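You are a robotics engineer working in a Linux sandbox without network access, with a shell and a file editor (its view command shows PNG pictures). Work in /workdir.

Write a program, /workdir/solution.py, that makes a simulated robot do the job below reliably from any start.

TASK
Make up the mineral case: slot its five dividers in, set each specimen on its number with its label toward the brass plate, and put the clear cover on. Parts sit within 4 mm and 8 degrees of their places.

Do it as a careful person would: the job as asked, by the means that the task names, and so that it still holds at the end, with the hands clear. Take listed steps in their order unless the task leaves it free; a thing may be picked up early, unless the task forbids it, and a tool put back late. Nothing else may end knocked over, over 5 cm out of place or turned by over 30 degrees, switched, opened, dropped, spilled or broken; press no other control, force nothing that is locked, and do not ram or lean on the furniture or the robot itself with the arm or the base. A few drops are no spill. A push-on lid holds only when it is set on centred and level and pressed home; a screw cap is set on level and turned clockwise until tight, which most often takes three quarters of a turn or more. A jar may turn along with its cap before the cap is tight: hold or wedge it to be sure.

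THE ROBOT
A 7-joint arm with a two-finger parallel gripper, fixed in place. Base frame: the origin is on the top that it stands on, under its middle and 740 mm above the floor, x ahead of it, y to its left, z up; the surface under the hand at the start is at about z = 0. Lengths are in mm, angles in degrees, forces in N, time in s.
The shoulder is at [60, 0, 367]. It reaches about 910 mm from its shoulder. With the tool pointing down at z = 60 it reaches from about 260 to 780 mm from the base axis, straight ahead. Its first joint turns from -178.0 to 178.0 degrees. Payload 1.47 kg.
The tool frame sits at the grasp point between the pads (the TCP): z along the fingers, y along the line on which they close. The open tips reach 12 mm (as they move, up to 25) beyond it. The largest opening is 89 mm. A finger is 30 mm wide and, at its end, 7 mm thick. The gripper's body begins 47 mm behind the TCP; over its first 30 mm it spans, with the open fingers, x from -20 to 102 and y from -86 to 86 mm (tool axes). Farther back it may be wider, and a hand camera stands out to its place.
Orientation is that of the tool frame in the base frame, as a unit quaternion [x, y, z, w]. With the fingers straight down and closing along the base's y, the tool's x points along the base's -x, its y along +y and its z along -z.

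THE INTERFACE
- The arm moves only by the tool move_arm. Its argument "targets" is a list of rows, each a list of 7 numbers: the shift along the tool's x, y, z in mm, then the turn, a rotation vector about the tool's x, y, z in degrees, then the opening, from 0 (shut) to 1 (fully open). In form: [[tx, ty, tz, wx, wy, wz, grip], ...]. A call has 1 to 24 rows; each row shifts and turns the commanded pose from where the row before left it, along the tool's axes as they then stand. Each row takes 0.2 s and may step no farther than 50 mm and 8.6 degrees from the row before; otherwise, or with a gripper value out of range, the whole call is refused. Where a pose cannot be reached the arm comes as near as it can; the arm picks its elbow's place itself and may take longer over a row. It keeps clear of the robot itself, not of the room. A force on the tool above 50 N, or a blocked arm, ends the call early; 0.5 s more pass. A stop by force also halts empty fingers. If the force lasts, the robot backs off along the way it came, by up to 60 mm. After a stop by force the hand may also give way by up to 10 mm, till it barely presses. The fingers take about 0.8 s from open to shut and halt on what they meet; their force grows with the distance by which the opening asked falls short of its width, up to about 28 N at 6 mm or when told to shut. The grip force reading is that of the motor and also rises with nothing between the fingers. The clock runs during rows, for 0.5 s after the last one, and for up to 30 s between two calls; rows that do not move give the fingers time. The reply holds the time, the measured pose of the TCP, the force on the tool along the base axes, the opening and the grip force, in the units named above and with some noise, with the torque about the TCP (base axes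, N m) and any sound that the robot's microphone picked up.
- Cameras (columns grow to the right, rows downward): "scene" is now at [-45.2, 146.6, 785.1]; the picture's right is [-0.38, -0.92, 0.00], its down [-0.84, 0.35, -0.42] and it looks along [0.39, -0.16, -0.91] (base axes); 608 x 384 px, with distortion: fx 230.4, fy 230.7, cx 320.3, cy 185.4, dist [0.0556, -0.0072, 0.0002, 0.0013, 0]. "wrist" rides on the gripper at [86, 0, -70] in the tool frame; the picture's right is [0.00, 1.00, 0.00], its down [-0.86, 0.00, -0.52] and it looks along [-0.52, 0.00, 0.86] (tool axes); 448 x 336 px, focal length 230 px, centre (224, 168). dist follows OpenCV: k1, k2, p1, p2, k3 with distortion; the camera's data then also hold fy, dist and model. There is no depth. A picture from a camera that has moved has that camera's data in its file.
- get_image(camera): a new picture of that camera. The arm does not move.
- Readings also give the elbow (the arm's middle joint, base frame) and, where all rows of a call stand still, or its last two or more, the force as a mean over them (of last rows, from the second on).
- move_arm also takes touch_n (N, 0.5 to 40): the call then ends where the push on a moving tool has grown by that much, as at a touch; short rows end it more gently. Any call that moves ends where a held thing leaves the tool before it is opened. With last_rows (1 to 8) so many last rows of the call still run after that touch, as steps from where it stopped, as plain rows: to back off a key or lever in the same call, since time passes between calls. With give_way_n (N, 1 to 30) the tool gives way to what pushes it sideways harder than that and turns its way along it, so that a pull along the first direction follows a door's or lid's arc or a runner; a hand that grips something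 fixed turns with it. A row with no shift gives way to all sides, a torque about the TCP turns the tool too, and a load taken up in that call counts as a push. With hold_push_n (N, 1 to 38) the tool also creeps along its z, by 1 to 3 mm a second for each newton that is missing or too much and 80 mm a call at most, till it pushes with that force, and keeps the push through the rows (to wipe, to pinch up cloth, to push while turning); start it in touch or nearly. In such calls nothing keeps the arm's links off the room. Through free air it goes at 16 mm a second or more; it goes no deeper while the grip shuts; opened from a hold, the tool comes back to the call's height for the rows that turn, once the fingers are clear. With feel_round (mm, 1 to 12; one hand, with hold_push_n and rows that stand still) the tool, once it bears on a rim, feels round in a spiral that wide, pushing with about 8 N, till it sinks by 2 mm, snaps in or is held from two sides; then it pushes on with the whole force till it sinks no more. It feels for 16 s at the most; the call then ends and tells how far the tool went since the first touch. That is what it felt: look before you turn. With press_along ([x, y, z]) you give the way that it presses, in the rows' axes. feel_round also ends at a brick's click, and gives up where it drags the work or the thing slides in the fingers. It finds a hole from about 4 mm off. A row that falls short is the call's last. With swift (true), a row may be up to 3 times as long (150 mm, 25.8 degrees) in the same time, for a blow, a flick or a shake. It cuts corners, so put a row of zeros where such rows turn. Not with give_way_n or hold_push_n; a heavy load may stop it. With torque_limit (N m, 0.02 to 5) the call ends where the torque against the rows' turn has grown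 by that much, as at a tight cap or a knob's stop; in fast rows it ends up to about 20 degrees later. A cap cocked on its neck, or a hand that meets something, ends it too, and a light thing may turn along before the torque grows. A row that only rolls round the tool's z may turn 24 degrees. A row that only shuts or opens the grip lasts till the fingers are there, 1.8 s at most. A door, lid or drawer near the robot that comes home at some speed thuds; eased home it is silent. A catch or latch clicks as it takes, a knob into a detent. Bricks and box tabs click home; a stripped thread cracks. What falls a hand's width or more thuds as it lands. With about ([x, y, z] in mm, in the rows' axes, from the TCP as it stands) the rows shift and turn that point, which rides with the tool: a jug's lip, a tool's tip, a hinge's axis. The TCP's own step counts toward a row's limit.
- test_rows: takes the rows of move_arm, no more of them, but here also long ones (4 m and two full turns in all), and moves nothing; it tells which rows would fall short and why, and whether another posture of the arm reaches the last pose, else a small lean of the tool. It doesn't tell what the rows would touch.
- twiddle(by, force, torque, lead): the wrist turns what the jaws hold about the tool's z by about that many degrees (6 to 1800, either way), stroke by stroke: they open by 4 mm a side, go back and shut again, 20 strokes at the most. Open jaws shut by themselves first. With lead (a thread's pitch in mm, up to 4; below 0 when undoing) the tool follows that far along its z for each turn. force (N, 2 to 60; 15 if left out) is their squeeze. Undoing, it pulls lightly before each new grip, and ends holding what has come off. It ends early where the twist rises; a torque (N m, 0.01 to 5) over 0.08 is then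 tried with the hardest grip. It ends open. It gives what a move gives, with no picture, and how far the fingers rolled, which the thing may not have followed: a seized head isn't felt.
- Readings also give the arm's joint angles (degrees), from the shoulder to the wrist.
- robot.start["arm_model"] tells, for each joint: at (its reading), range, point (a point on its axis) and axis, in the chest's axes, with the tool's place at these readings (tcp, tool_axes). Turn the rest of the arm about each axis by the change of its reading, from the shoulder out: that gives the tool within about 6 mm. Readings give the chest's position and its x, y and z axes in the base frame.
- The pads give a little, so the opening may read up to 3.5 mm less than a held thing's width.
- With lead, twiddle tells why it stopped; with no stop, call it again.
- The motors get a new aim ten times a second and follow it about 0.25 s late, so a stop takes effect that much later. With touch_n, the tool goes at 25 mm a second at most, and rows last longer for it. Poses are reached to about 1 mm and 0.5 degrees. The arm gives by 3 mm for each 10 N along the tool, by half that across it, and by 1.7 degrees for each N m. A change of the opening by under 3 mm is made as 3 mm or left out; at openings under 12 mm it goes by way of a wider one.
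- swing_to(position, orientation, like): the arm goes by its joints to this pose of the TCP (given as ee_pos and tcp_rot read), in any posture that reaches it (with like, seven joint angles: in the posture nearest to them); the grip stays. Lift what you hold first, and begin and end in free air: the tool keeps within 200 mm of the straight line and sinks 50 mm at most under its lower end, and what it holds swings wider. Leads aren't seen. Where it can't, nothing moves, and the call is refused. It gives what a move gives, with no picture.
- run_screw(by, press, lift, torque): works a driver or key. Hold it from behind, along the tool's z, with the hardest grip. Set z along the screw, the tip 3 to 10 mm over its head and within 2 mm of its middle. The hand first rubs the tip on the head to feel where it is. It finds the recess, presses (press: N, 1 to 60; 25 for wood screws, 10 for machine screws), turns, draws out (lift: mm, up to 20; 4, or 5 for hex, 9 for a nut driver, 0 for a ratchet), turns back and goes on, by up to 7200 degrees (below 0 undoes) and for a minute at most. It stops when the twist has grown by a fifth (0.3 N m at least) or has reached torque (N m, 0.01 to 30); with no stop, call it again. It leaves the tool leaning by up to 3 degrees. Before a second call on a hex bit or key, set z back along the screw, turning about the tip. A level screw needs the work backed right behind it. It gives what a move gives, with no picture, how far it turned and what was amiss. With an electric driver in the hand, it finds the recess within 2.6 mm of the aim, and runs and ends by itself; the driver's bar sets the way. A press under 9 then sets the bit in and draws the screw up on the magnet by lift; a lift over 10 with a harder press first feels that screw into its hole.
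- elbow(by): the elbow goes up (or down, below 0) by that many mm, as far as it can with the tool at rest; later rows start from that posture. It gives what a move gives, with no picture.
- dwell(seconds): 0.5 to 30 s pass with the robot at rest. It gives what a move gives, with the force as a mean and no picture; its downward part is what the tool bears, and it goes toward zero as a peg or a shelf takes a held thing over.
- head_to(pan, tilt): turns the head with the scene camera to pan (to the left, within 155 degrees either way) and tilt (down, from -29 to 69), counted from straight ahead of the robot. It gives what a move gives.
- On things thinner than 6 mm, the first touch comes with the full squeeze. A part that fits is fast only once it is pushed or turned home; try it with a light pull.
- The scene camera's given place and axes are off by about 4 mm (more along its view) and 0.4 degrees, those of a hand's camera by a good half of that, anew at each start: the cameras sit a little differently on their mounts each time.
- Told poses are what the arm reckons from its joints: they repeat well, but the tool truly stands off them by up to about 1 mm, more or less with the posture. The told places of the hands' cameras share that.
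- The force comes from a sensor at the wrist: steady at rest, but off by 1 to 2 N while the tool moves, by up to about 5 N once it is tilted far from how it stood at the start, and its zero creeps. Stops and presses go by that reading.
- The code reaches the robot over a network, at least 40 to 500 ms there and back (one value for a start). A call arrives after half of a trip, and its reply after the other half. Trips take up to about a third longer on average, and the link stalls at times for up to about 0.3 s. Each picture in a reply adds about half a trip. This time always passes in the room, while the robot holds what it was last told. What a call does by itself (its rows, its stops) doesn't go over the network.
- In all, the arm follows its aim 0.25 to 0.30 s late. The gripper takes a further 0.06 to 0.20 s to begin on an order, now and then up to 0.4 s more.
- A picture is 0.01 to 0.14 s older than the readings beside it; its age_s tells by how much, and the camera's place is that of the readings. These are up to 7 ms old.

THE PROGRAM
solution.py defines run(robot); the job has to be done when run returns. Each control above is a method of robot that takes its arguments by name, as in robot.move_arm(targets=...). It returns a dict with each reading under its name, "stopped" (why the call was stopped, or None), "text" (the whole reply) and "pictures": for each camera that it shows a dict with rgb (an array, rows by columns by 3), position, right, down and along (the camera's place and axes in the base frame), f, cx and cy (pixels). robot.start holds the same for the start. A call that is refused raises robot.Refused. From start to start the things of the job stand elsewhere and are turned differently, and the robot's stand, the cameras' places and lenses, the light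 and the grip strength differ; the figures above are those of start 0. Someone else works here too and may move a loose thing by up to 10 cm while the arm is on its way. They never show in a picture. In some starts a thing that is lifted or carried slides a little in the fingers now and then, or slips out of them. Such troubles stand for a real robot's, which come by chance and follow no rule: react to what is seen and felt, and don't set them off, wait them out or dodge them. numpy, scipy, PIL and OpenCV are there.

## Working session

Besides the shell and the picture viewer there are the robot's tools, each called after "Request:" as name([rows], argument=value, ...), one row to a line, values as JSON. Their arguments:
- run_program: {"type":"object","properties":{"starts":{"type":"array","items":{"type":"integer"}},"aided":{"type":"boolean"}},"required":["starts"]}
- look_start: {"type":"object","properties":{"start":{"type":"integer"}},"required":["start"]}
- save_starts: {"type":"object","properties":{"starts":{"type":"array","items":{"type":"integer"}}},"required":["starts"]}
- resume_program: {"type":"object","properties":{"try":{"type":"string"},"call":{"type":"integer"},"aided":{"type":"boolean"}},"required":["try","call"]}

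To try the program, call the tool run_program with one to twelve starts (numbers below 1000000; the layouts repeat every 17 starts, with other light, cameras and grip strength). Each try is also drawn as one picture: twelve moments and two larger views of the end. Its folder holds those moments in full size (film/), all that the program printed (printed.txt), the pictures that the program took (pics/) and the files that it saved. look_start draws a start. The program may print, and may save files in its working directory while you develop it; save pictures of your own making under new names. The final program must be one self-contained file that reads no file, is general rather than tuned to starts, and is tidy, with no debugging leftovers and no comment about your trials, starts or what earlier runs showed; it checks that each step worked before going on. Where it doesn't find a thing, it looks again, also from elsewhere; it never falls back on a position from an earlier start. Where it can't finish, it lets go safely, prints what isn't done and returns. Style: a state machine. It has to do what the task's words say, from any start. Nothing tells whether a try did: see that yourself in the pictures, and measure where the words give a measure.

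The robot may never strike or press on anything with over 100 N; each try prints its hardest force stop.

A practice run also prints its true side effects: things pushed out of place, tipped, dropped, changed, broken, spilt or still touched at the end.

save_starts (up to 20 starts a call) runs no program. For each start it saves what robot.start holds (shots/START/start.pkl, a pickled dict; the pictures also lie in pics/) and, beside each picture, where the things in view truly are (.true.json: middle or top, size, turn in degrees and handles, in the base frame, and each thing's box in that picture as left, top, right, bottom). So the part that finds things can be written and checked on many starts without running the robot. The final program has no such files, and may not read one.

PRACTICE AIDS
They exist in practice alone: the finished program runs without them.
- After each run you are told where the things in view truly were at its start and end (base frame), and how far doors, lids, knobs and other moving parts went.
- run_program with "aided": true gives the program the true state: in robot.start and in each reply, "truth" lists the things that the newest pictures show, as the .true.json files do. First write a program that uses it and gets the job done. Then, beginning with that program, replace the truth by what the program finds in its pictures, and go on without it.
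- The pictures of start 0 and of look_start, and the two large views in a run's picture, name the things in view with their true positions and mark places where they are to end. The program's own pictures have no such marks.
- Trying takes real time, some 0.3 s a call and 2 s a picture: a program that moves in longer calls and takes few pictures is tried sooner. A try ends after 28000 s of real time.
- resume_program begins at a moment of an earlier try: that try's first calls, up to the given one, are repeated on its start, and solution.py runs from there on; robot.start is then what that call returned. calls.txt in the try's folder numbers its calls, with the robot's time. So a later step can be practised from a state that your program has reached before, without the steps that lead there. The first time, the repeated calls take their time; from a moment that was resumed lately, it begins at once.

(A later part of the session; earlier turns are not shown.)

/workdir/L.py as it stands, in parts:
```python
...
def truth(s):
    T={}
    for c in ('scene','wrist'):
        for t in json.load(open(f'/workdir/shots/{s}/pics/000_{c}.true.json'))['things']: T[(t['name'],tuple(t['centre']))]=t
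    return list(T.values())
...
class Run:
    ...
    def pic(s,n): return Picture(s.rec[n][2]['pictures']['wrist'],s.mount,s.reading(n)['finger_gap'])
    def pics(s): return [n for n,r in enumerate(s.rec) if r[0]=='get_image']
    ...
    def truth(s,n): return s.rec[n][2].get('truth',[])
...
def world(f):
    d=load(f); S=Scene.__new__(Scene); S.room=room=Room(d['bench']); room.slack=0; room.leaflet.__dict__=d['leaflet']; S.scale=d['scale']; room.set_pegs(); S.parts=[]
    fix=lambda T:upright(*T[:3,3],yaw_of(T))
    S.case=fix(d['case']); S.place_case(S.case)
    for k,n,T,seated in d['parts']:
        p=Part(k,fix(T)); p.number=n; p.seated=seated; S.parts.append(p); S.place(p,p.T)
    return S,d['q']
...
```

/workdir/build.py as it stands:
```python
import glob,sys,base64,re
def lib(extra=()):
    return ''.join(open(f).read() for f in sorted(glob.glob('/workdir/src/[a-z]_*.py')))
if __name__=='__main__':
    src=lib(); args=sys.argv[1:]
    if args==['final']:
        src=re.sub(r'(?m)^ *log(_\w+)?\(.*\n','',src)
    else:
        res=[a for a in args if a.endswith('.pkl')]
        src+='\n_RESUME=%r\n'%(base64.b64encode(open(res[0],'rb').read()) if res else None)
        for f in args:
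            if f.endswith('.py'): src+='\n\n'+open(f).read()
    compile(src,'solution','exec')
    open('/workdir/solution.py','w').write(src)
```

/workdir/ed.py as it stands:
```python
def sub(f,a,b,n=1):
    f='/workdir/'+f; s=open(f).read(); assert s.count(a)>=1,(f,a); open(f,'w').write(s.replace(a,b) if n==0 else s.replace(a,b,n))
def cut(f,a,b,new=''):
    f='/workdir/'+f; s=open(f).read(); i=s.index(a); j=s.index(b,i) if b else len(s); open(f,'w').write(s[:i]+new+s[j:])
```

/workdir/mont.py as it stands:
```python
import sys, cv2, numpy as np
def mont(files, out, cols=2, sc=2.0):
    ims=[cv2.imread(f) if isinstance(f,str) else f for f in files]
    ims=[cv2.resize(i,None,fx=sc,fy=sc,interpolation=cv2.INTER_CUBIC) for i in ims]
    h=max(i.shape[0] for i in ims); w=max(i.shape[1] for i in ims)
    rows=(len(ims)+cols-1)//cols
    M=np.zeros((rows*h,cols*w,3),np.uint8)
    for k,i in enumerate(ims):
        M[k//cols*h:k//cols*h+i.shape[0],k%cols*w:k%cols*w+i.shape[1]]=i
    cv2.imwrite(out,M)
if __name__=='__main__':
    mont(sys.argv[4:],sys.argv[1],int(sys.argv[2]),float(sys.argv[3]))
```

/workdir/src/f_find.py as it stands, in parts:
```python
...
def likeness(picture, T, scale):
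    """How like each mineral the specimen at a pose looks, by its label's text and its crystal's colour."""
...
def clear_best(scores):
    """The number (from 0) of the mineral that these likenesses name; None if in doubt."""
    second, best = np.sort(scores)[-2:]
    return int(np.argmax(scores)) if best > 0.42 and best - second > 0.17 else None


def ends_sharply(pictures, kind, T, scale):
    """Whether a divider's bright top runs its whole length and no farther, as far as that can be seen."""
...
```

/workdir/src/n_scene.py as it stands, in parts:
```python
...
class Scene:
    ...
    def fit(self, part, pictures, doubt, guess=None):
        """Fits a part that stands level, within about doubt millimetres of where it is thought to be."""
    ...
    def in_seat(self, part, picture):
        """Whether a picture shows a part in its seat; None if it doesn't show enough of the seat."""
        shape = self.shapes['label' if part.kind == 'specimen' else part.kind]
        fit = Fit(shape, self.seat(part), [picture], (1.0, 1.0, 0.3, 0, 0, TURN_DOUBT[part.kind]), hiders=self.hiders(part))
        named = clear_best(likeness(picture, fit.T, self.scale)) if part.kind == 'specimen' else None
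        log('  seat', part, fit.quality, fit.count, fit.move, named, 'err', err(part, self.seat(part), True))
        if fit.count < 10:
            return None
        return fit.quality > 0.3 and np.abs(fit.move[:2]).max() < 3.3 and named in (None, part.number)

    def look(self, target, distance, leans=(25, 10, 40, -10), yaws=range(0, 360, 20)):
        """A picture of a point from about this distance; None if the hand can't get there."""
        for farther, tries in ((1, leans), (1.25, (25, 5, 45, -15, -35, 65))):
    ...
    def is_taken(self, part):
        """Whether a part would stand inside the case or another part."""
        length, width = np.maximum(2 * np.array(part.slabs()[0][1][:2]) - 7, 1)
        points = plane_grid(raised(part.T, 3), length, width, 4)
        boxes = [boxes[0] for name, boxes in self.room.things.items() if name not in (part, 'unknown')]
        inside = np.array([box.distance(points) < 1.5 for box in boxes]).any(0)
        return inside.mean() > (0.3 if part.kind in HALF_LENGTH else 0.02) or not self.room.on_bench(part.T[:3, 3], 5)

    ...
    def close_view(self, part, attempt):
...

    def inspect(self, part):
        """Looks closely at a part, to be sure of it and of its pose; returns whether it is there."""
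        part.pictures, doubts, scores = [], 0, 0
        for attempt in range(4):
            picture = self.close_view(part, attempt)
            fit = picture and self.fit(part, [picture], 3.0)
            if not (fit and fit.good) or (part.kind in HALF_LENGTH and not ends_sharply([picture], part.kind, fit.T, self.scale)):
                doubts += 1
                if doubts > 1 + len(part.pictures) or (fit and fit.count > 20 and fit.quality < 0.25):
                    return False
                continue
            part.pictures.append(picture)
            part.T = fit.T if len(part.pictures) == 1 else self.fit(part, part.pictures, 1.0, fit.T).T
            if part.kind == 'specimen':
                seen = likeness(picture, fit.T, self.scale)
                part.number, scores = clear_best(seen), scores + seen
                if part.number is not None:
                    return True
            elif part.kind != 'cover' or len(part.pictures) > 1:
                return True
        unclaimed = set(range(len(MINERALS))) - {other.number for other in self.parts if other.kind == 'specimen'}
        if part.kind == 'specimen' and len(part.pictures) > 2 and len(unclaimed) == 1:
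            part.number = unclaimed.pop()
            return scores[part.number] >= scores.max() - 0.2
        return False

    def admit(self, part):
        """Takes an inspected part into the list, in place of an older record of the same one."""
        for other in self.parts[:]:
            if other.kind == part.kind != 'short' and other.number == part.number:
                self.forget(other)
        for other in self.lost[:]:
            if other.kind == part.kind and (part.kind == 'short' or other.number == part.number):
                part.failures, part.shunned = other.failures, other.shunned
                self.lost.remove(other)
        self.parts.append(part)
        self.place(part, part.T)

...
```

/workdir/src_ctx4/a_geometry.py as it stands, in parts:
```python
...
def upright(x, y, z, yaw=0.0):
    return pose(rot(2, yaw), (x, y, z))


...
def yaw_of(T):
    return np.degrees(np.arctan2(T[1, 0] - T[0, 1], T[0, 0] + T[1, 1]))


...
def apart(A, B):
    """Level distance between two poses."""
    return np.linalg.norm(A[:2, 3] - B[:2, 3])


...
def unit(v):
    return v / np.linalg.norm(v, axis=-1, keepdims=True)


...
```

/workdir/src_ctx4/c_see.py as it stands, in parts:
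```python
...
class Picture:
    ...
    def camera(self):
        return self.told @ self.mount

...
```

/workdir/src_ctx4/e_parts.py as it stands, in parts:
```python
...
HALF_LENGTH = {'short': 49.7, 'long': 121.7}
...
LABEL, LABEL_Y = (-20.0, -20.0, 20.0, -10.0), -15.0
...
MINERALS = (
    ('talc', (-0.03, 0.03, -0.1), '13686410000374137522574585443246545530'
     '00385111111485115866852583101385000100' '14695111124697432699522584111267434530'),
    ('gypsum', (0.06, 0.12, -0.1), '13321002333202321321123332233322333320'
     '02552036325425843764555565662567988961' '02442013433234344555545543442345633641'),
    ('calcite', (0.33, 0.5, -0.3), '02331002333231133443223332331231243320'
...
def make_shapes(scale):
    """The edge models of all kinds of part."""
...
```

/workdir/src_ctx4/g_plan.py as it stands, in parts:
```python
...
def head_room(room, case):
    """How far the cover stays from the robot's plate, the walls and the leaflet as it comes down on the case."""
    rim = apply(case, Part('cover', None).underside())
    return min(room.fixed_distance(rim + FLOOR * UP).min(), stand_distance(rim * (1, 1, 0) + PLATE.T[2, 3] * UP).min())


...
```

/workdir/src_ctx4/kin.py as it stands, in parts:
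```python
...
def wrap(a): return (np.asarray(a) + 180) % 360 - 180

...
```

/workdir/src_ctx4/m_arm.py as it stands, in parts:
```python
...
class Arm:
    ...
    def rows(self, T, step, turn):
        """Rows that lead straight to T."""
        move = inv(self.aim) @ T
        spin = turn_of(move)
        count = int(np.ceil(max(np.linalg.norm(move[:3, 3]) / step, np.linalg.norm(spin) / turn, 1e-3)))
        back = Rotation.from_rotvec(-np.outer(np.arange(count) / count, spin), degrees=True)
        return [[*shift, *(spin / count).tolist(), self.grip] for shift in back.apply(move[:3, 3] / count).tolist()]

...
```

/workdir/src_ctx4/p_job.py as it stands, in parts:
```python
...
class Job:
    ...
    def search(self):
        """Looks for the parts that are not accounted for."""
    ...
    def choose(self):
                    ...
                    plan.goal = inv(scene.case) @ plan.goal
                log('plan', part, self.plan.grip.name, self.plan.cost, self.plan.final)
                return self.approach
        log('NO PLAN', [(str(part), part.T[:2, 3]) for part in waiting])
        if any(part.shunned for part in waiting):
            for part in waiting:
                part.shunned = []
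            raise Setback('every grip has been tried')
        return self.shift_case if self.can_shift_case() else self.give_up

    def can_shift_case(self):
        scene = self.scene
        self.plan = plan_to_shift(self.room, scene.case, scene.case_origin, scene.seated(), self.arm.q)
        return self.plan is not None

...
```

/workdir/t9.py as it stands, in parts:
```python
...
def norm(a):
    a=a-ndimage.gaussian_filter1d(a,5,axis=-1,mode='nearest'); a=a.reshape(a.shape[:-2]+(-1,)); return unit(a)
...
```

View /workdir/view/a.png

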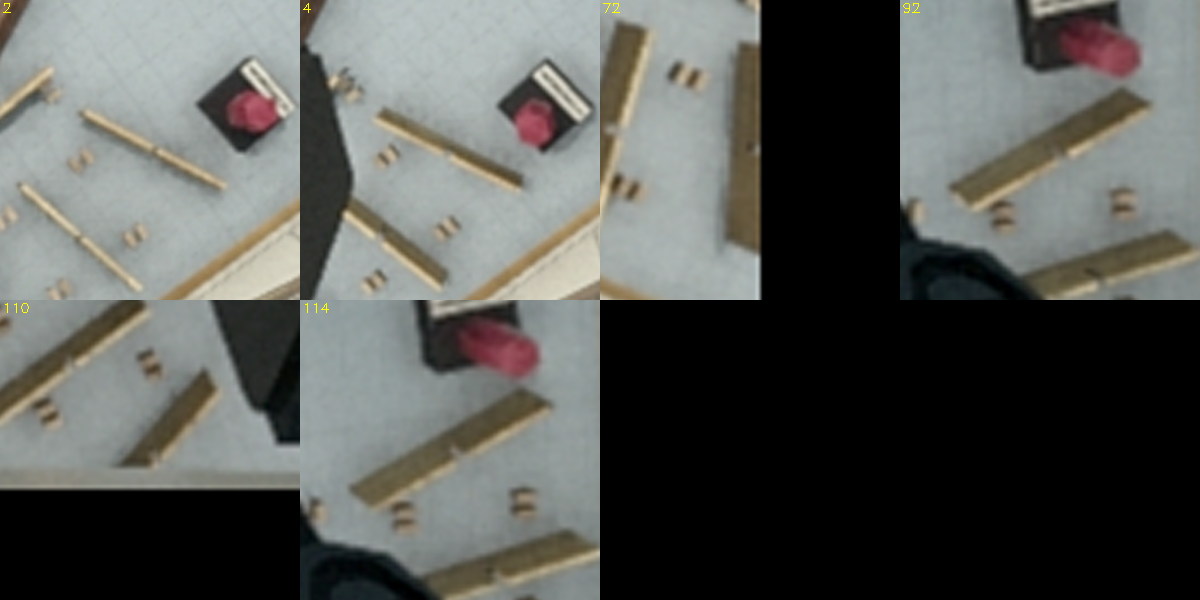

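```bash
cd /workdir && for r in 028_start123 028_start126; do grep -E "^\[[0-9]+\]   specimen" runs/$r/log.txt | awk '{print}' | grep -E " [2-4] \[" | cut -c1-150; grep "found again" runs/$r/log.txt | cut -c1-170; done; cat > t41.py <<'E'
from L import *
# every recorded close view of a free-standing specimen: does the best way round come out right, from each wrong start?
import collections
tot=collections.Counter(); rows=[]
for r in sorted(glob.glob('runs/02[78]*')):
    R=Run(r[5:]); n0=min(R.states); S,q=world(R.d+'/state%04d.pkl'%n0); S.shapes=make_shapes(S.scale)
    for n in R.pics():
        if not 18<n<n0: continue
        P=R.pic(n); sight=P.camera[:3,:3]@unit(np.array([0,-.1,1]))
        for t in R.truth(n):
            c=np.array(t['centre']); d=c-P.eye
            if 'specimen' in t['name'] and np.linalg.norm(d)<250 and unit(d)@sight>np.cos(.2):
                num=[k for k,m in enumerate(MINERALS) if m[0] in t['name']][0]
                p=min([p for p in S.parts if p.kind=='specimen'],key=lambda p:np.linalg.norm(p.T[:2,3]-c[:2]))
                T=upright(*c[:2],S.room.table,t['yaw']); out=[]
                for turn in [upright(0,0,0,y) for y in (0,90,180,270)]+[upright(0,2*LABEL_Y,0,180)]:
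                    f=S.fit(p,[P],3.0,T@turn); l=likeness(P,f.T,S.scale); out.append((f.quality,l.max(),l[num],clear_best(l)))
                sc=[o[0]+max(o[1],0) for o in out]; tot['n']+=1; tot['named']+=out[0][3]==num; tot['wrongnamed']+=sum(o[3] is not None for o in out[1:])+(out[0][3] not in(None,num))
                rows.append((out[0][0],max(o[0] for o in out[1:]),out[0][2],max(o[1] for o in out[1:])))
                if np.argmax(sc)!=0: tot['wrong']+=1; print(r,n,t['name'],np.round([o[:3] for o in out],2).tolist())
print(tot); print(np.percentile(rows,[0,2,10,50,90,98,100],axis=0))
E
time python3 t41.py
```

```text
[68]   specimen 5 (apatite) [515.6  13.9  -8. ] 10.70 4 [  2.6 -10.1   0.5 179.7   0.    0. ]
[63]   found again True a short divider [ 466.4 -300.    -7.7] [0.4 1.  0.3 0.3 0.  0. ]
[74]   specimen 4 (fluorite) [460.5 267.8  -3.7] -49.60 4 [-0.5 -0.2  0.3 90.4  0.   0. ]
[69]   found again True a short divider [513.  -32.3  -4.6] [ 0.  -0.3 -0.6  0.2  0.   0. ]
[291]   found again True specimen 3 (calcite) [  10.8 -315.    -3.7] [ 0.8  1.   0.3 -0.2  0.   0. ]
[371]   found again True specimen 6 (feldspar) [ 176.5 -114.4   -3.7] [0.5 0.6 0.8 0.2 0.  0. ]
runs/028_start121 43 apatite specimen [[0.73, 0.0, 0.0], [0.5, 0.32, 0.32], [0.53, -0.08, -0.25], [0.47, -0.17, -0.29], [0.33, 0.04, -0.16]]
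Counter({'n': 174, 'named': 172, 'wrong': 1, 'wrongnamed': 0})
[[ 0.44  0.38  0.   -0.02]
 [ 0.63  0.42  0.58  0.08]
 [ 0.76  0.49  0.81  0.12]
 [ 0.88  0.54  0.89  0.2 ]
 [ 0.91  0.64  0.94  0.28]
 [ 0.93  0.69  0.97  0.32]
 [ 0.93  0.75  0.98  0.35]]
real	0m20.746s
user	0m17.842s
sys	0m1.125s
```

```bash
cd /workdir && cp -r src src_ctx5 && cat > /tmp/e.py <<'E'
from ed import *
cut('src/n_scene.py','    def inspect(self, part):','    def admit(self, part):','''    def fit_any_way_round(self, part, picture):
        """Fits a part in a close view; a specimen in each way that it may be turned, keeping the most convincing."""
        turns = [upright(0, 0, 0, yaw) for yaw in range(0, 360, 90)] + [upright(0, 2 * LABEL_Y, 0, 180)]
        if part.kind != 'specimen':
            return self.fit(part, [picture], 3.0)
        fits = [self.fit(part, [picture], 3.0, part.T @ turn) for turn in turns]
        return max(fits, key=lambda fit: fit.quality + (clear_best(likeness(picture, fit.T, self.scale)) is not None))

    def inspect(self, part):
        """Looks closely at a part until its label is read or two views agree on it; returns whether it is there."""
        part.pictures, doubts, scores = [], 0, 0
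        for attempt in range(4):
            picture = self.close_view(part, attempt)
            fit = picture and self.fit_any_way_round(part, picture)
            if not (fit and fit.good) or (part.kind in HALF_LENGTH and not ends_sharply([picture], part.kind, fit.T, self.scale)):
                doubts += 1
                if doubts > 1 + len(part.pictures) or (fit and fit.count > 20 and fit.quality < 0.25):
                    return False
                continue
            if apart(fit.T, part.T) > 4 or abs(wrap(yaw_of(fit.T) - yaw_of(part.T))) > 45:
                part.pictures, scores = [], 0
            part.pictures.append(picture)
            part.T = self.fit(part, part.pictures, 1.0, fit.T).T
            if part.kind != 'cover' and self.is_taken(part):
                return False
            if part.kind == 'specimen':
                seen = likeness(picture, fit.T, self.scale)
                part.number, scores = clear_best(seen), scores + seen
                if part.number is not None:
                    return True
            elif len(part.pictures) > 1:
                return True
        unclaimed = set(range(len(MINERALS))) - {other.number for other in self.parts if other.kind == 'specimen'}
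        if part.kind == 'specimen' and len(part.pictures) > 1 and len(unclaimed) == 1:
            part.number = unclaimed.pop()
            return scores[part.number] >= max(scores.max() - 0.2, 0.36 * len(part.pictures))
        return False

''')
sub('src/n_scene.py','''        if fit.count < 10:
            return None
        return fit.quality > 0.3 and np.abs(fit.move[:2]).max() < 3.3 and named in (None, part.number)
''','''        if fit.count < 10:
            return None
        if fit.quality < 0.3 or np.abs(fit.move[:2]).max() > 3.3 or named not in (None, part.number):
            return False
        return None if part.kind == 'specimen' and named is None else True
''')
sub('src/p_job.py','''        return self.shift_case if self.can_shift_case() else self.give_up
''','''        return self.shift_case if head_room(self.room, scene.case) < 60 and self.can_shift_case() else self.give_up
''')
E
python3 /tmp/e.py 2>&1 || (cp /tmp/e.py e_.py; python3 e_.py); grep -h "  seat " runs/02[78]*/log.txt | python3 -c "
import sys,re,collections
c=collections.Counter()
for l in sys.stdin:
    m=re.search(r'seat (a short|a long|specimen|the cover).*? (\d\.\d\d) (\d+) \[(.*?)\] (\w+) err',l)
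    k,q,n,mv,named=m.groups(); q=float(q); n=int(n); mv=list(map(float,mv.split()))
    r='none' if n<10 else 'False' if q<.3 or max(map(abs,mv[:2]))>3.3 else 'unnamed' if k=='specimen' and named=='None' else 'True'
    c[k,r]+=1
    if r=='False': print(re.sub(' +',' ',l.strip())[:170])
print(c)"
```

```text
[276] seat specimen 5 (apatite) 0.44 10 [ 0. -3.7 -0.1 0. -0. -0.1] None err [ 0.2 0.4 0.8 -0.1 0. 0. ]
[204] seat specimen 5 (apatite) 0.15 12 [-0.4 -2. 0.1 0. 0. -0.1] None err [ 1.6 5.3 -6.5 -179.7 0. 24. ]
[364] seat specimen 5 (apatite) 0.28 20 [ 1.7 0.7 0.1 -0. 0. 0.3] None err [ 1.4 4.4 -6.5 -179.5 0. 24. ]
[366] seat specimen 5 (apatite) 0.29 20 [ 1.5 0.7 0.1 -0. 0. 0.4] None err [ 1.7 4.9 -6.5 -179.5 0. 24. ]
[370] seat specimen 5 (apatite) 0.26 20 [ 0.1 0.6 -0. -0. 0. -0.2] None err [ 1.7 4.9 -6.5 -179.5 0. 24. ]
Counter({('specimen', 'True'): 208, ('a short', 'True'): 171, ('specimen', 'unnamed'): 57, ('a long', 'True'): 42, ('the cover', 'True'): 28, ('specimen', 'none'): 16, ('specimen', 'False'): 5})
```

```bash
cd /workdir && grep -h "  seat specimen 4" runs/028_start126/log.txt | sed 's/  */ /g' | cut -c1-160; grep -h "  seat specimen" runs/02[78]*/log.txt | grep None | python3 -c "
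import sys,re,collections
o=[]
for l in sys.stdin:
    m=re.search(r'seat (specimen).*? (\d\.\d\d) (\d+) \[(.*?)\] (\w+) err',l)
    k,q,n,mv,named=m.groups(); o.append((int(n),float(q)))
print(sorted(o))"; grep -h "  seat specimen" runs/02[78]*/log.txt | grep -v None | python3 -c "
import sys,re,numpy as np
o=[]
for l in sys.stdin:
    m=re.search(r'seat (specimen).*? (\d\.\d\d) (\d+) \[(.*?)\] (\w+) err',l)
    k,q,n,mv,named=m.groups(); o.append((int(n),float(q)))
print(np.percentile(o,[0,2,10,50],axis=0))"; for k in "a short" "a long" "the cover"; do grep -h "  seat $k" runs/02[78]*/log.txt | sed -E 's/.*(divider|cover) ([0-9.]+) ([0-9]+).*/\2/' | sort -n | head -8 | tr '\n' ' '; echo; done
```

```text
[248] seat specimen 4 (fluorite) 0.46 18 [ 0.3 0.1 -0.1 0. -0. -0.6] None err [ 0.2 1.2 0.3 89.3 0. 0. ]
[415] seat specimen 4 (fluorite) 0.60 20 [ 1.6 0.1 0.1 -0. -0. -0.6] None err [ 0.7 1.6 0.3 89.3 0. 0. ]
[(0, 0.0), (6, 0.5), (6, 0.77), (6, 0.93), (6, 0.93), (7, 0.82), (7, 0.83), (7, 0.92), (8, 0.87), (8, 0.88), (8, 0.94), (8, 0.96), (9, 0.93), (9, 0.94), (10, 0.44), (10, 0.79), (10, 0.8), (10, 0.81), (10, 0.81), (10, 0.82), (10, 0.82), (10, 0.83), (10, 0.84), (10, 0.86), (10, 0.9), (10, 0.91), (10, 0.92), (10, 0.92), (10, 0.93), (10, 0.94), (11, 0.83), (11, 0.85), (11, 0.9), (11, 0.92), (11, 0.92), (12, 0.15), (12, 0.59), (12, 0.64), (12, 0.65), (12, 0.65), (12, 0.67), (12, 0.7), (12, 0.75), (12, 0.78), (12, 0.78), (12, 0.8), (12, 0.82), (12, 0.83), (12, 0.83), (12, 0.84), (12, 0.84), (12, 0.85), (12, 0.85), (12, 0.86), (12, 0.86), (12, 0.88), (12, 0.89), (12, 0.9), (12, 0.93), (12, 0.93), (12, 0.95), (14, 0.94), (15, 0.8), (15, 0.93), (16, 0.79), (16, 0.87), (16, 0.89), (16, 0.93), (17, 0.82), (18, 0.46), (20, 0.26), (20, 0.28), (20, 0.29), (20, 0.6), (20, 0.81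), (20, 0.87)]
[[ 9.    0.61]
 [12.    0.79]
 [15.    0.86]
 [20.    0.92]]
0.49 0.50 0.51 0.53 0.54 0.54 0.54 0.56 
0.65 0.69 0.71 0.72 0.72 0.72 0.72 0.75 
0.50 0.51 0.56 0.60 0.60 0.60 0.61 0.63 
```

```bash
cd /workdir && cat > e_.py <<'E'
from ed import *
sub('src/n_scene.py','''        return None if part.kind == 'specimen' and named is None else True
''','''        if part.kind == 'specimen' and named is None:
            return False if fit.count > 16 and fit.quality < 0.7 else None
        return True
''')
E
python3 e_.py; cat src/a_geometry.py; cat src/c_see.py
```

```text
from functools import lru_cache

import cv2
import numpy as np
from scipy import ndimage
from scipy.optimize import least_squares, linear_sum_assignment
from scipy.sparse.csgraph import dijkstra
from scipy.spatial.distance import cdist
from scipy.spatial.transform import Rotation

# ---------------------------------------------------------------- geometry

UP = np.array([0.0, 0, 1])


def rot(axis, angle):
    """Rotation matrices about a coordinate axis (0, 1, 2) for angles of any shape."""
    a = np.radians(np.asarray(angle, float))
    i, j = (axis + 1) % 3, (axis + 2) % 3
    m = np.zeros(a.shape + (3, 3))
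    m[..., axis, axis] = 1
    m[..., i, i] = m[..., j, j] = np.cos(a)
    m[..., j, i] = np.sin(a)
    m[..., i, j] = -np.sin(a)
    return m


def pose(R=np.eye(3), p=(0, 0, 0)):
    T = np.eye(4)
    T[:3, :3], T[:3, 3] = R, p
    return T


def upright(x, y, z, yaw=0.0):
    return pose(rot(2, yaw), (x, y, z))


def inv(T):
    return np.linalg.inv(T)


def apply(T, points):
    return np.asarray(points, float) @ T[:3, :3].T + T[:3, 3]


def shifted(T, offset):
    """The pose moved along the base axes."""
    return pose(T[:3, :3], T[:3, 3] + offset)


def raised(T, height):
    return shifted(T, (0, 0, height))


def from_vector(v):
    """The pose for a shift and a rotation vector."""
    return pose(cv2.Rodrigues(np.radians(np.asarray(v[3:6], float)))[0], v[:3])


def turn_of(T):
    return Rotation.from_matrix(T[:3, :3]).as_rotvec(degrees=True)


def between(A, B, share):
    """The pose at this share of the straight way from A to B."""
    step = inv(A) @ B
    return A @ from_vector(share * np.r_[step[:3, 3], turn_of(step)])


def yaw_of(T):
    return np.degrees(np.arctan2(T[1, 0] - T[0, 1], T[0, 0] + T[1, 1]))


def closing_yaw(tool):
    """The turn of a tool's closing line from the base's y."""
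    return np.degrees(np.arctan2(-tool[0, 1], tool[1, 1]))


def tilt_of(T):
    return np.degrees(np.arccos(np.clip(T[2, 2], -1, 1)))


def apart(A, B):
    """Level distance between two poses."""
    return np.linalg.norm(A[:2, 3] - B[:2, 3])


def wrap(angle, period=360):
    return (np.asarray(angle) + period / 2) % period - period / 2


def unit(v):
    return v / np.linalg.norm(v, axis=-1, keepdims=True)


def tool_down(yaw, lean=0.0):
    """Fingers down, closing along the turned y; a lean tips them towards the camera's side."""
    return rot(2, yaw) @ np.diag([-1.0, 1, -1]) @ rot(1, lean)


# ---------------------------------------------------------------- the arm

SHOULDER = np.array([60.0, 0, 367])
JOINT_AXES = (2, 1, 2, 1, 2, 1, 2)
LINKS = np.array([[0, 0, 0], [0, 0, 293], [52.5, 0, 0], [-77.5, 0, 342.5], [0, 0, 0], [-76, 0, 97], [0, 0, 149.8]])
LIMITS = np.array([[-175, 175], [-116, 118], [-175, 175], [-3, 181], [-175, 175], [-95, 178], [-175, 175]], float)
EASY_POSTURE = np.array([10, 0, 125, 0, 45])      # of the second to the sixth joint
FLANGE_TO_TOOL = np.diag([-1.0, -1, 1])
FULL_OPENING = 89.0
CAMERA_IN_TOOL = pose(np.array([[0, -0.8565, -0.5162], [1, 0, 0], [0, -0.5162, 0.8565]]), (86, 0, -70))


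def link_frames(q):
    """Axes and origins of the seven joints and of the tool, for rows of joint angles."""
    q = np.atleast_2d(q)
    R, p = np.tile(np.eye(3), (len(q), 1, 1)), np.tile(SHOULDER, (len(q), 1))
    axes, origins = [], []
    for k in range(7):
        R = R @ rot(JOINT_AXES[k], q[:, k])
        axes.append(R)
        origins.append(p)
        p = p + R @ LINKS[k]
    return np.stack(axes + [R @ FLANGE_TO_TOOL], 1), np.stack(origins + [p], 1)


def tool_pose(q):
    R, p = link_frames(q)
    return pose(R[0, 7], p[0, 7])


def bulges(a, b):
    """Whether the tool strays far from the straight line while the joints go straight between two postures."""
    p = link_frames(np.linspace(a, b, 25))[1][:, 7]
    astray = np.linalg.norm(p - np.linspace(p[0], p[-1], len(p)), axis=1).max()
    return astray > 150 or p[:, 2].min() < min(p[0, 2], p[-1, 2]) - 35


def postures(T, step=3.0):
    """All postures that reach a tool pose, sampled over the last joint's angle."""
    q7 = np.arange(-171, 171.1, step)
    R6 = T[:3, :3] @ FLANGE_TO_TOOL @ rot(2, -q7)
    reach = T[:3, 3] - R6 @ (LINKS[5] + LINKS[6]) - SHOULDER
    upper, fore = LINKS[1] + LINKS[2], LINKS[3]
    bend = ((reach ** 2).sum(1) - upper @ upper - fore @ fore) / (2 * np.linalg.norm(upper) * np.linalg.norm(fore))
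    q4 = np.degrees(np.arccos(np.clip(bend, -1, 1)) + np.arctan2(upper[0], upper[2]) - np.arctan2(fore[0], fore[2]))
    reach4 = rot(1, -q4) @ upper + fore
    reach6 = np.einsum('nji,nj->ni', R6, reach)
    sin5 = -reach6[:, 1] / reach4[:, 0]
    ok = (np.abs(bend) < 1) & (np.abs(sin5) < 1)
    q7, R6, q4, reach4, reach6, sin5 = (v[ok] for v in (q7, R6, q4, reach4, reach6, sin5))
    found = []
    for q5 in (np.degrees(np.arcsin(sin5)), wrap(180 - np.degrees(np.arcsin(sin5)))):
        q6 = wrap(np.degrees(np.arctan2(reach4[:, 0] * np.cos(np.radians(q5)), reach4[:, 2])
                             - np.arctan2(reach6[:, 0], reach6[:, 2])))
        R3 = R6 @ rot(1, -q6) @ rot(2, -q5) @ rot(1, -q4)
        q1 = np.degrees(np.arctan2(R3[:, 1, 2], R3[:, 0, 2]))
        q2 = np.degrees(np.arccos(np.clip(R3[:, 2, 2], -1, 1)))
        q3 = np.degrees(np.arctan2(R3[:, 2, 1], -R3[:, 2, 0]))
        found.append(np.stack([q1, q2, q3, q4, q5, q6, q7], 1))
        found.append(np.stack([wrap(q1 + 180), -q2, wrap(q3 + 180), q4, q5, q6, q7], 1))
    q = np.concatenate(found)
    return q[((q > LIMITS[:, 0] + 3) & (q < LIMITS[:, 1] - 3)).all(1)]


def follow(q, T):
    """The postures nearest to the rows of q that reach T, and which of them do."""
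    q = np.array(np.atleast_2d(q), float)
    for _ in range(12):
        R, p = link_frames(q)
        turn = Rotation.from_matrix(T[:3, :3] @ R[:, 7].transpose(0, 2, 1)).as_rotvec()
        error = np.hstack([(T[:3, 3] - p[:, 7]) / 300, turn])
        size = np.linalg.norm(error, axis=1, keepdims=True)
        if size.max() < 2e-4:
            break
        axes = np.stack([R[:, k, :, JOINT_AXES[k]] for k in range(7)], 1)
        J = np.concatenate([np.cross(axes, p[:, 7:] - p[:, :7]) / 300, axes], 2)
        error *= np.minimum(1, 0.25 / (size + 1e-9))
        q += np.degrees(J @ np.linalg.solve(J.transpose(0, 2, 1) @ J + 1e-3 * np.eye(6), error[..., None]))[..., 0]
    return q, size[:, 0] < 2e-3


def strain(q):
    """How awkward postures are: near a joint's end, stretched out, or with the elbow off to a side."""
    room = np.minimum(q - LIMITS[:, 0], LIMITS[:, 1] - q)
    cost = (np.maximum(0, 14 - room) ** 2).sum(1) / 40 + np.maximum(0, 55 - q[:, 3]) ** 2 / 150
    cost += np.maximum(0, q[:, 3] - 162) / 8 + np.maximum(0, -q[:, 5] - 10) / 10
    return cost + (q[:, 2] / 60) ** 2 + (q[:, 4] / 70) ** 2 + np.maximum(0, -q[:, 1] - 25) / 10


def tip_reach(gap):
    """How far the fingertips stand beyond the TCP at an opening."""
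    return float(np.interp(gap, (0, 18, 30, 45, 67, 89), (24.2, 25, 24.8, 23.4, 19.2, 12)))


@lru_cache(None)
def hand_spheres(gap):
    """The hand as rows of x, y, z, radius in the tool frame."""
    half, tip = gap / 2, tip_reach(gap)
    finger = [(x, half + y, tip - 2, 2) for x in np.linspace(-13, 13, 7) for y in (2, 5)]
    finger += [(x, half + 3.5, tip - 8.5, 3.5) for x in (-11.5, -4, 4, 11.5)]
    finger += [(x, half + 7, tip - back, 7) for x in (-8, 8) for back in (19, 31, 43)]
    finger += [(0, half + 9, tip - 54, 14), (0, min(half + 40, 72), tip - 68, 12), (0, 26, -74, 30), (0, 20, -110, 36)]
    finger = np.array(finger, float)
    rest = [(0, 0, -155, 40), (-38, 0, -106, 24), (97, 0, -84, 24), (60, 0, -110, 14)]
    return np.vstack([finger, finger * (1, -1, 1, 1), rest])


# Rows of link, x, y, z, radius; those from ARM_NEAR_HAND on can meet the robot's own column.
ARM_SPHERES = np.array([
    (1, 0, 0, 130, 58), (1, 0, 0, 220, 58), (3, 0, 35, 0, 60), (3, 0, -35, 0, 60), (3, -65, 0, 80, 58),
    (3, -77, 0, 165, 52), (4, 0, 35, -90, 46), (4, 0, -35, -90, 46), (5, 0, 40, 0, 45), (5, 0, -40, 0, 45),
    (5, 0, 0, 0, 45), (5, -76, 0, 0, 46), (5, -76, 0, 50, 44)], float)
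ARM_NEAR_HAND = 5
# A point of the wrist (link 4), a point of the shoulder's housing (link 1) and how far apart they must stay.
WRIST_TO_SHOULDER = (((-16, -4, -22), (14, 90, -21), 126), ((-9, -26, 16), (31, -20, -61), 117))


# ---------------------------------------------------------------- pictures

# What the fingers hide in the hand camera's picture: boxes of x, y (from the pad's face) and z (from the tip).
FINGER_BOXES = (((-16, -1, -14), (16, 8, 1)), ((-16, -1, -50), (16, 15, -11)), ((-18, -9, -75), (18, 24, -45)),
                ((-12, 0, -85), (12, 55, -55)))


def corners(low, high):
    return np.array([(x, y, z) for x in (low[0], high[0]) for y in (low[1], high[1]) for z in (low[2], high[2])], float)


class Picture:
    """A camera's picture with its pose; gap is the opening of the fingers in a hand camera's picture."""

    def __init__(self, data, mount=np.eye(4), gap=None):
        self.data, self.gap = data, gap
        right, along = unit(np.asarray(data['right'], float)), unit(np.asarray(data['along'], float))
        axes = Rotation.from_matrix(np.stack([right, data['down'], along], 1)).as_matrix()
        self.told = pose(axes, data['position'])
        self.mount = mount
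        self.rgb = np.asarray(data['rgb'], np.float32)
        self.log = np.log(self.rgb + 6)
        self.free = np.ones(self.rgb.shape[:2], np.uint8)
        if gap is not None:
            for side in (1, -1):
                for low, high in FINGER_BOXES:
                    box = (corners(low, high) + (0, gap / 2, tip_reach(gap))) * (1, side, 1)
                    outline = self.pixels(apply(inv(CAMERA_IN_TOOL @ mount), box))
                    cv2.fillConvexPoly(self.free, cv2.convexHull(np.int32(np.round(outline))), 0)
            self.free = cv2.erode(self.free, np.ones((5, 5), np.uint8))

    @property
    def camera(self):
        return self.told @ self.mount

    @property
    def eye(self):
        return self.camera[:3, 3]

    def pixels(self, local):
        """Pixel coordinates of points in the camera's own axes."""
        data = self.data
        depth = np.maximum(local[..., 2], 1.0)
        x, y = local[..., 0] / depth, local[..., 1] / depth
        if 'dist' in data:
            k1, k2, p1, p2, k3 = data['dist']
            r2 = np.minimum(x * x + y * y, 4)
            gain = 1 + r2 * (k1 + r2 * (k2 + r2 * k3))
            x, y = x * gain + 2 * p1 * x * y + p2 * (r2 + 2 * x * x), y * gain + p1 * (r2 + 2 * y * y) + 2 * p2 * x * y
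        return np.stack([data['cx'] + data['f'] * x, data['cy'] + data.get('fy', data['f']) * y], -1) - 0.5

    def project(self, points):
        return self.pixels(apply(inv(self.camera), points))

    def sample(self, image, uv, border=cv2.BORDER_REPLICATE, method=cv2.INTER_LINEAR):
        flat = np.clip(uv.reshape(-1, uv.shape[-2], 2), -1e4, 1e4).astype(np.float32)
        out = cv2.remap(image, flat[..., 0], flat[..., 1], method, borderMode=border)
        return out.reshape(uv.shape[:-1] + image.shape[2:])

    def shows(self, uv):
        return self.sample(self.free, uv, cv2.BORDER_CONSTANT) > 0

    def covers(self, points, room):
        """Which points are in plain view."""
        ahead = (points - self.eye) @ self.camera[:3, 2] > 30
        return ahead & self.shows(self.project(points)) & ~room.hidden(self.eye, points)

    def flatten(self, grid, room=None):
        """The logarithms of the colours at a grid of points, and which of the points are in view."""
        uv = self.project(grid)
        seen = self.shows(uv)
        if room is not None:
            seen &= ~room.hidden(self.eye, grid)
        return self.sample(self.log, uv), seen


def plane_grid(T, width, height, step):
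    """Points in a pose's xy plane: columns run along its x, rows along its y."""
    x = (np.arange(int(width / step) | 1) - (int(width / step) | 1) // 2) * step
    y = (np.arange(int(height / step) | 1) - (int(height / step) | 1) // 2) * step
    return apply(T, np.stack(np.meshgrid(x, y, [0.0]), -1)[:, :, 0])


def oblong(x0, y0, x1, y1):
    return [(x0, y0), (x1, y0), (x1, y1), (x0, y1)]


def circle(radius, count=12):
    return radius / np.cos(np.pi / count) * rot(2, np.arange(count) * 360 / count)[:, :2, 0]


def sides_of(outline, inside_higher=True):
    """The sides of an outline, each with the higher values to its left."""
    sides = list(zip(outline, np.roll(outline, -1, 0)))
    return sides if inside_higher else [side[::-1] for side in sides]


def slopes(channel, seen, blur, strong):
    """The direction in which a channel rises, of length near 1 at clear edges, as an image of x and y."""
    smooth = cv2.GaussianBlur(channel, (0, 0), blur)
    g = np.stack([cv2.Sobel(smooth, cv2.CV_32F, 1, 0), cv2.Sobel(smooth, cv2.CV_32F, 0, 1)], -1) / 8
    inner = cv2.erode(seen.astype(np.uint8), np.ones((5, 5), np.uint8))
    return g / np.sqrt((g ** 2).sum(-1, keepdims=True) + strong ** 2) * inner[..., None], inner


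def outline_scores(slope, sides, yaw, step):
    """At every place, how well the channel rises to the left of these sides, turned by yaw (1 at best)."""
    turn = rot(2, yaw)[:2, :2]
    half = int(np.abs(np.reshape(sides, (-1, 2)) @ turn.T).max() / step) + 2
    kernel, count = np.zeros((2 * half + 1, 2 * half + 1, 2), np.float32), 0
    for a, b in np.array(sides, float):
        n = int(np.linalg.norm(b - a) / step) + 1
        points = np.rint((a + (b - a) * (np.arange(n)[:, None] + 0.5) / n) @ turn.T / step).astype(int) + half
        np.add.at(kernel, (points[:, 1], points[:, 0]), turn @ unit(np.array([a[1] - b[1], b[0] - a[0]])))
        count += n
    return sum(cv2.filter2D(slope[..., k], -1, kernel[..., k] / count, borderType=cv2.BORDER_CONSTANT) for k in (0, 1))


def peaks(slope, sides, yaws, grid, least, spacing):
    """The places on a grid where an outline matches, best first: (score, pose)."""
    step = np.linalg.norm(grid[0, 1] - grid[0, 0])
    heading = np.degrees(np.arctan2(*(grid[0, 1] - grid[0, 0])[1::-1]))
    best, turn = np.full(grid.shape[:2], -1, np.float32), np.zeros(grid.shape[:2])
    for yaw in yaws:
        score = outline_scores(slope, sides, yaw, step)
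        turn[score > best] = yaw
        best = np.maximum(best, score)
    tops = np.argwhere((best > least) & (best == ndimage.maximum_filter(best, 2 * int(spacing / step) + 1)))
    found = [(best[tuple(at)], upright(*grid[tuple(at)], heading + turn[tuple(at)])) for at in tops]
    return sorted(found, key=lambda peak: -peak[0])
```

```bash
cd /workdir && cat > e_.py <<'E'
from ed import *
sub('src/a_geometry.py','from functools import lru_cache\n','''"""Makes up the mineral case: the five dividers, then the ten specimens, then the cover.

Things are found by fitting models of their edges to the hand camera's pictures, and specimens are told apart by
their labels. Job, at the end of the file, is the state machine. Lengths are in millimetres, angles in degrees,
and poses are 4 x 4 matrices in the robot's base frame.
"""
from functools import lru_cache
''')
sub('src/a_geometry.py','least_squares, linear_sum_assignment','least_squares')
E
python3 e_.py; grep -c linear_sum src/*.py | grep -v ":0"; python3 build.py final && grep -n "log(" solution.py | grep -v "np.log"; wc -l solution.py
```

```text
2219 solution.py
```

Request:
run_program(starts=[200,201,202,203])

```text
start 200: the program ran to its end; ended at 628 s after 440 calls; force stops 0; side effects: none; picture: runs/031_start200/film.png
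truly, at the start (base frame, mm): mineral case middle [297.0, -159.0, 3.0], turned -53.0 degrees; short divider middle [322.0, 57.0, 2.0], turned 19.0 degrees; short divider middle [439.0, 42.0, 2.0], turned 65.0 degrees; short divider middle [470.0, -53.0, 2.0], turned 44.0 degrees; short divider middle [538.0, -171.0, 2.0], turned 30.0 degrees; long divider middle [396.0, -100.0, 2.0], turned -59.0 degrees; talc specimen middle [366.0, -346.0, 12.0], turned 21.0 degrees; gypsum specimen middle [305.0, 344.0, 12.0], turned 165.0 degrees; calcite specimen middle [545.0, -450.0, 10.0], turned 51.0 degrees; fluorite specimen middle [212.0, 256.0, 10.0], turned -94.0 degrees; apatite specimen middle [164.0, -9.0, 12.0], turned -69.0 degrees; feldspar specimen middle [427.0, -438.0, 12.0], turned 47.0 degrees; quartz specimen middle [406.0, 102.0, 13.0], turned -144.0 degrees; topaz specimen middle [332.0, 203.0, 12.0], turned 95.0 degrees; corundum specimen middle [456.0, 187.0, 11.0], turned 156.0 degrees; diamond specimen middle [136.0, 331.0, 10.0], turned -14.0 degrees
truly, at the end (base frame, mm): mineral case middle [297.0, -158.0, 3.0], turned -53.0 degrees; short divider middle [259.0, -96.0, 8.0], turned 37.0 degrees; short divider middle [345.0, -212.0, 8.0], turned 37.0 degrees; short divider middle [288.0, -135.0, 8.0], turned 37.0 degrees; short divider middle [316.0, -173.0, 8.0], turned 37.0 degrees; long divider middle [302.0, -154.0, 8.0], turned -53.0 degrees; talc specimen middle [265.0, -63.0, 18.0], turned -54.0 degrees; gypsum specimen middle [293.0, -102.0, 18.0], turned -54.0 degrees; calcite specimen middle [321.0, -141.0, 16.0], turned -54.0 degrees; fluorite specimen middle [349.0, -178.0, 16.0], turned -53.0 degrees; apatite specimen middle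 [379.0, -218.0, 18.0], turned -53.0 degrees; feldspar specimen middle [225.0, -92.0, 18.0], turned -54.0 degrees; quartz specimen middle [255.0, -130.0, 19.0], turned -52.0 degrees; topaz specimen middle [283.0, -169.0, 18.0], turned -54.0 degrees; corundum specimen middle [311.0, -207.0, 17.0], turned -53.0 degrees; diamond specimen middle [341.0, -246.0, 16.0], turned -53.0 degrees

start 201: the program ran to its end; ended at 1285 s after 773 calls; force stops 0; side effects: none; picture: runs/031_start201/film.png
truly, at the start (base frame, mm): mineral case middle [211.0, -139.0, 8.0], turned -122.0 degrees; short divider middle [349.0, -11.0, 7.0], turned -23.0 degrees; short divider middle [342.0, -244.0, 7.0], turned -37.0 degrees; short divider middle [356.0, -203.0, 7.0], turned -7.0 degrees; short divider middle [311.0, -300.0, 7.0], turned -27.0 degrees; long divider middle [277.0, -213.0, 7.0], turned -120.0 degrees; talc specimen middle [92.0, -389.0, 17.0], turned 12.0 degrees; gypsum specimen middle [584.0, 180.0, 17.0], turned -128.0 degrees; calcite specimen middle [-106.0, -389.0, 15.0], turned -95.0 degrees; fluorite specimen middle [356.0, 217.0, 15.0], turned -59.0 degrees; apatite specimen middle [450.0, 51.0, 17.0], turned 112.0 degrees; feldspar specimen middle [248.0, -381.0, 17.0], turned 101.0 degrees; quartz specimen middle [289.0, 75.0, 18.0], turned -129.0 degrees; topaz specimen middle [598.0, 4.0, 17.0], turned 4.0 degrees; corundum specimen middle [426.0, -123.0, 16.0], turned -131.0 degrees; diamond specimen middle [454.0, 195.0, 15.0], turned -57.0 degrees
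truly, at the end (base frame, mm): mineral case middle [210.0, -139.0, 8.0], turned -122.0 degrees; short divider middle [228.0, -122.0, 13.0], turned -32.0 degrees; short divider middle [254.0, -81.0, 13.0], turned 148.0 degrees; short divider middle [203.0, -162.0, 13.0], turned -32.0 degrees; short divider middle [177.0, -203.0, 13.0], turned -32.0 degrees; long divider middle [215.0, -142.0, 13.0], turned -122.0 degrees; talc specimen middle [287.0, -74.0, 23.0], turned -122.0 degrees; gypsum specimen middle [262.0, -114.0, 23.0], turned -122.0 degrees; calcite specimen middle [236.0, -156.0, 21.0], turned -122.0 degrees; fluorite specimen middle [210.0, -194.0, 21.0], turned -122.0 degrees; apatite specimen middle [185.0, -236.0, 23.0], turned -122.0 degrees; feldspar specimen middle [261.0, -216.0, 12.0], turned -38.0 degrees; quartz specimen middle [221.0, -88.0, 24.0], turned -122.0 degrees; topaz specimen middle [196.0, -130.0, 23.0], turned -123.0 degrees; corundum specimen middle [170.0, -170.0, 22.0], turned -122.0 degrees; diamond specimen middle [146.0, -210.0, 21.0], turned -122.0 degrees
Not done: specimens (1 not in place), cover (1 not in place)

start 202: the program ran to its end; ended at 738 s after 415 calls; force stops 0; side effects: none; picture: runs/031_start202/film.png
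truly, at the start (base frame, mm): mineral case middle [377.0, 165.0, 2.0], turned 161.0 degrees; short divider middle [559.0, -29.0, 2.0], turned -31.0 degrees; short divider middle [593.0, 32.0, 2.0], turned -18.0 degrees; short divider middle [507.0, -76.0, 2.0], turned -60.0 degrees; short divider middle [412.0, -173.0, 2.0], turned -56.0 degrees; long divider middle [442.0, -24.0, 2.0], turned -130.0 degrees; gypsum specimen middle [655.0, 262.0, 11.0], turned -37.0 degrees; calcite specimen middle [307.0, -158.0, 10.0], turned 123.0 degrees; fluorite specimen middle [292.0, -6.0, 10.0], turned -40.0 degrees; apatite specimen middle [621.0, 189.0, 11.0], turned 83.0 degrees; feldspar specimen middle [223.0, -67.0, 11.0], turned 5.0 degrees; quartz specimen middle [765.0, 335.0, 12.0], turned -33.0 degrees; topaz specimen middle [547.0, 268.0, 12.0], turned -163.0 degrees; corundum specimen middle [646.0, 68.0, 11.0], turned 142.0 degrees; diamond specimen middle [749.0, 185.0, 10.0], turned -89.0 degrees; case cover middle [319.0, -318.0, 26.0], turned 140.0 degrees
truly, at the end (base frame, mm): mineral case middle [377.0, 165.0, 2.0], turned 161.0 degrees; short divider middle [352.0, 167.0, 8.0], turned 71.0 degrees; short divider middle [307.0, 182.0, 8.0], turned 72.0 degrees; short divider middle [398.0, 151.0, 8.0], turned -109.0 degrees; short divider middle [443.0, 136.0, 8.0], turned 71.0 degrees; long divider middle [375.0, 159.0, 8.0], turned -19.0 degrees; talc specimen middle [458.0, 105.0, 17.0], turned 162.0 degrees; gypsum specimen middle [412.0, 121.0, 17.0], turned 161.0 degrees; calcite specimen middle [368.0, 136.0, 16.0], turned 162.0 degrees; fluorite specimen middle [322.0, 152.0, 16.0], turned 162.0 degrees; apatite specimen middle [275.0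, 167.0, 17.0], turned 162.0 degrees; feldspar specimen middle [474.0, 152.0, 17.0], turned 162.0 degrees; quartz specimen middle [428.0, 165.0, 18.0], turned 162.0 degrees; topaz specimen middle [383.0, 182.0, 18.0], turned 162.0 degrees; corundum specimen middle [337.0, 197.0, 17.0], turned 163.0 degrees; diamond specimen middle [291.0, 212.0, 16.0], turned 162.0 degrees

start 203: the program ran to its end; ended at 679 s after 410 calls; force stops 0; side effects: none; picture: runs/031_start203/film.png
truly, at the start (base frame, mm): mineral case middle [236.0, 275.0, 1.0], turned -88.0 degrees; short divider middle [450.0, 364.0, 1.0], turned -3.0 degrees; short divider middle [444.0, 282.0, 1.0], turned 4.0 degrees; short divider middle [434.0, 223.0, 1.0], turned 0.0 degrees; short divider middle [438.0, 184.0, 1.0], turned -3.0 degrees; long divider middle [351.0, 287.0, 1.0], turned -97.0 degrees; talc specimen middle [410.0, 126.0, 10.0], turned 131.0 degrees; gypsum specimen middle [289.0, 602.0, 10.0], turned -177.0 degrees; calcite specimen middle [127.0, -160.0, 9.0], turned -85.0 degrees; fluorite specimen middle [407.0, 548.0, 9.0], turned 91.0 degrees; apatite specimen middle [512.0, 515.0, 10.0], turned 56.0 degrees; feldspar specimen middle [290.0, 63.0, 10.0], turned 100.0 degrees; quartz specimen middle [439.0, 414.0, 11.0], turned 47.0 degrees; topaz specimen middle [490.0, 600.0, 11.0], turned -112.0 degrees; corundum specimen middle [313.0, 461.0, 10.0], turned 146.0 degrees; diamond specimen middle [226.0, 727.0, 9.0], turned 63.0 degrees
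truly, at the end (base frame, mm): mineral case middle [237.0, 275.0, 1.0], turned -87.0 degrees; short divider middle [242.0, 299.0, 7.0], turned 3.0 degrees; short divider middle [244.0, 251.0, 7.0], turned 3.0 degrees; short divider middle [246.0, 203.0, 7.0], turned 2.0 degrees; short divider middle [240.0, 347.0, 7.0], turned 3.0 degrees; long divider middle [243.0, 275.0, 7.0], turned -87.0 degrees; talc specimen middle [263.0, 372.0, 16.0], turned -87.0 degrees; gypsum specimen middle [265.0, 325.0, 16.0], turned -88.0 degrees; calcite specimen middle [267.0, 275.0, 15.0], turned -87.0 degrees; fluorite specimen middle [269.0, 227.0, 15.0], turned -87.0 degrees; apatite specimen middle [271.0, 180.0, 16.0], turned -88.0 degrees; feldspar specimen middle [215.0, 369.0, 16.0], turned -87.0 degrees; quartz specimen middle [216.0, 322.0, 17.0], turned -88.0 degrees; topaz specimen middle [220.0, 274.0, 17.0], turned -86.0 degrees; corundum specimen middle [220.0, 226.0, 16.0], turned -88.0 degrees; diamond specimen middle [224.0, 177.0, 15.0], turned -87.0 degrees
```

```bash
cd /workdir && ls runs/031_start201/film runs/031_start201/pics | head -30; grep -n -i "left\|thud" runs/031_start201/calls.txt | cut -c1-220 | head; head -5 runs/031_start201/calls.txt | cut -c1-200
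```

```text
runs/031_start201/film:
00_0s.png
01_72s.png
02_108s.png
03_154s.png
04_216s.png
05_300s.png
06_417s.png
07_576s.png
08_796s.png
09_935s.png
10_1095s.png
11_1285s.png

runs/031_start201/pics:
000_scene.json
000_scene.png
000_wrist.json
000_wrist.png
002_wrist.json
002_wrist.png
005_wrist.json
005_wrist.png
008_wrist.json
008_wrist.png
011_wrist.json
011_wrist.png
013_wrist.json
013_wrist.png
016_wrist.json
1 4.5 s swing_to
2 4.5 s get_image
3 8.2 s swing_to
4 8.3 s get_image
5 10.2 s swing_to
```

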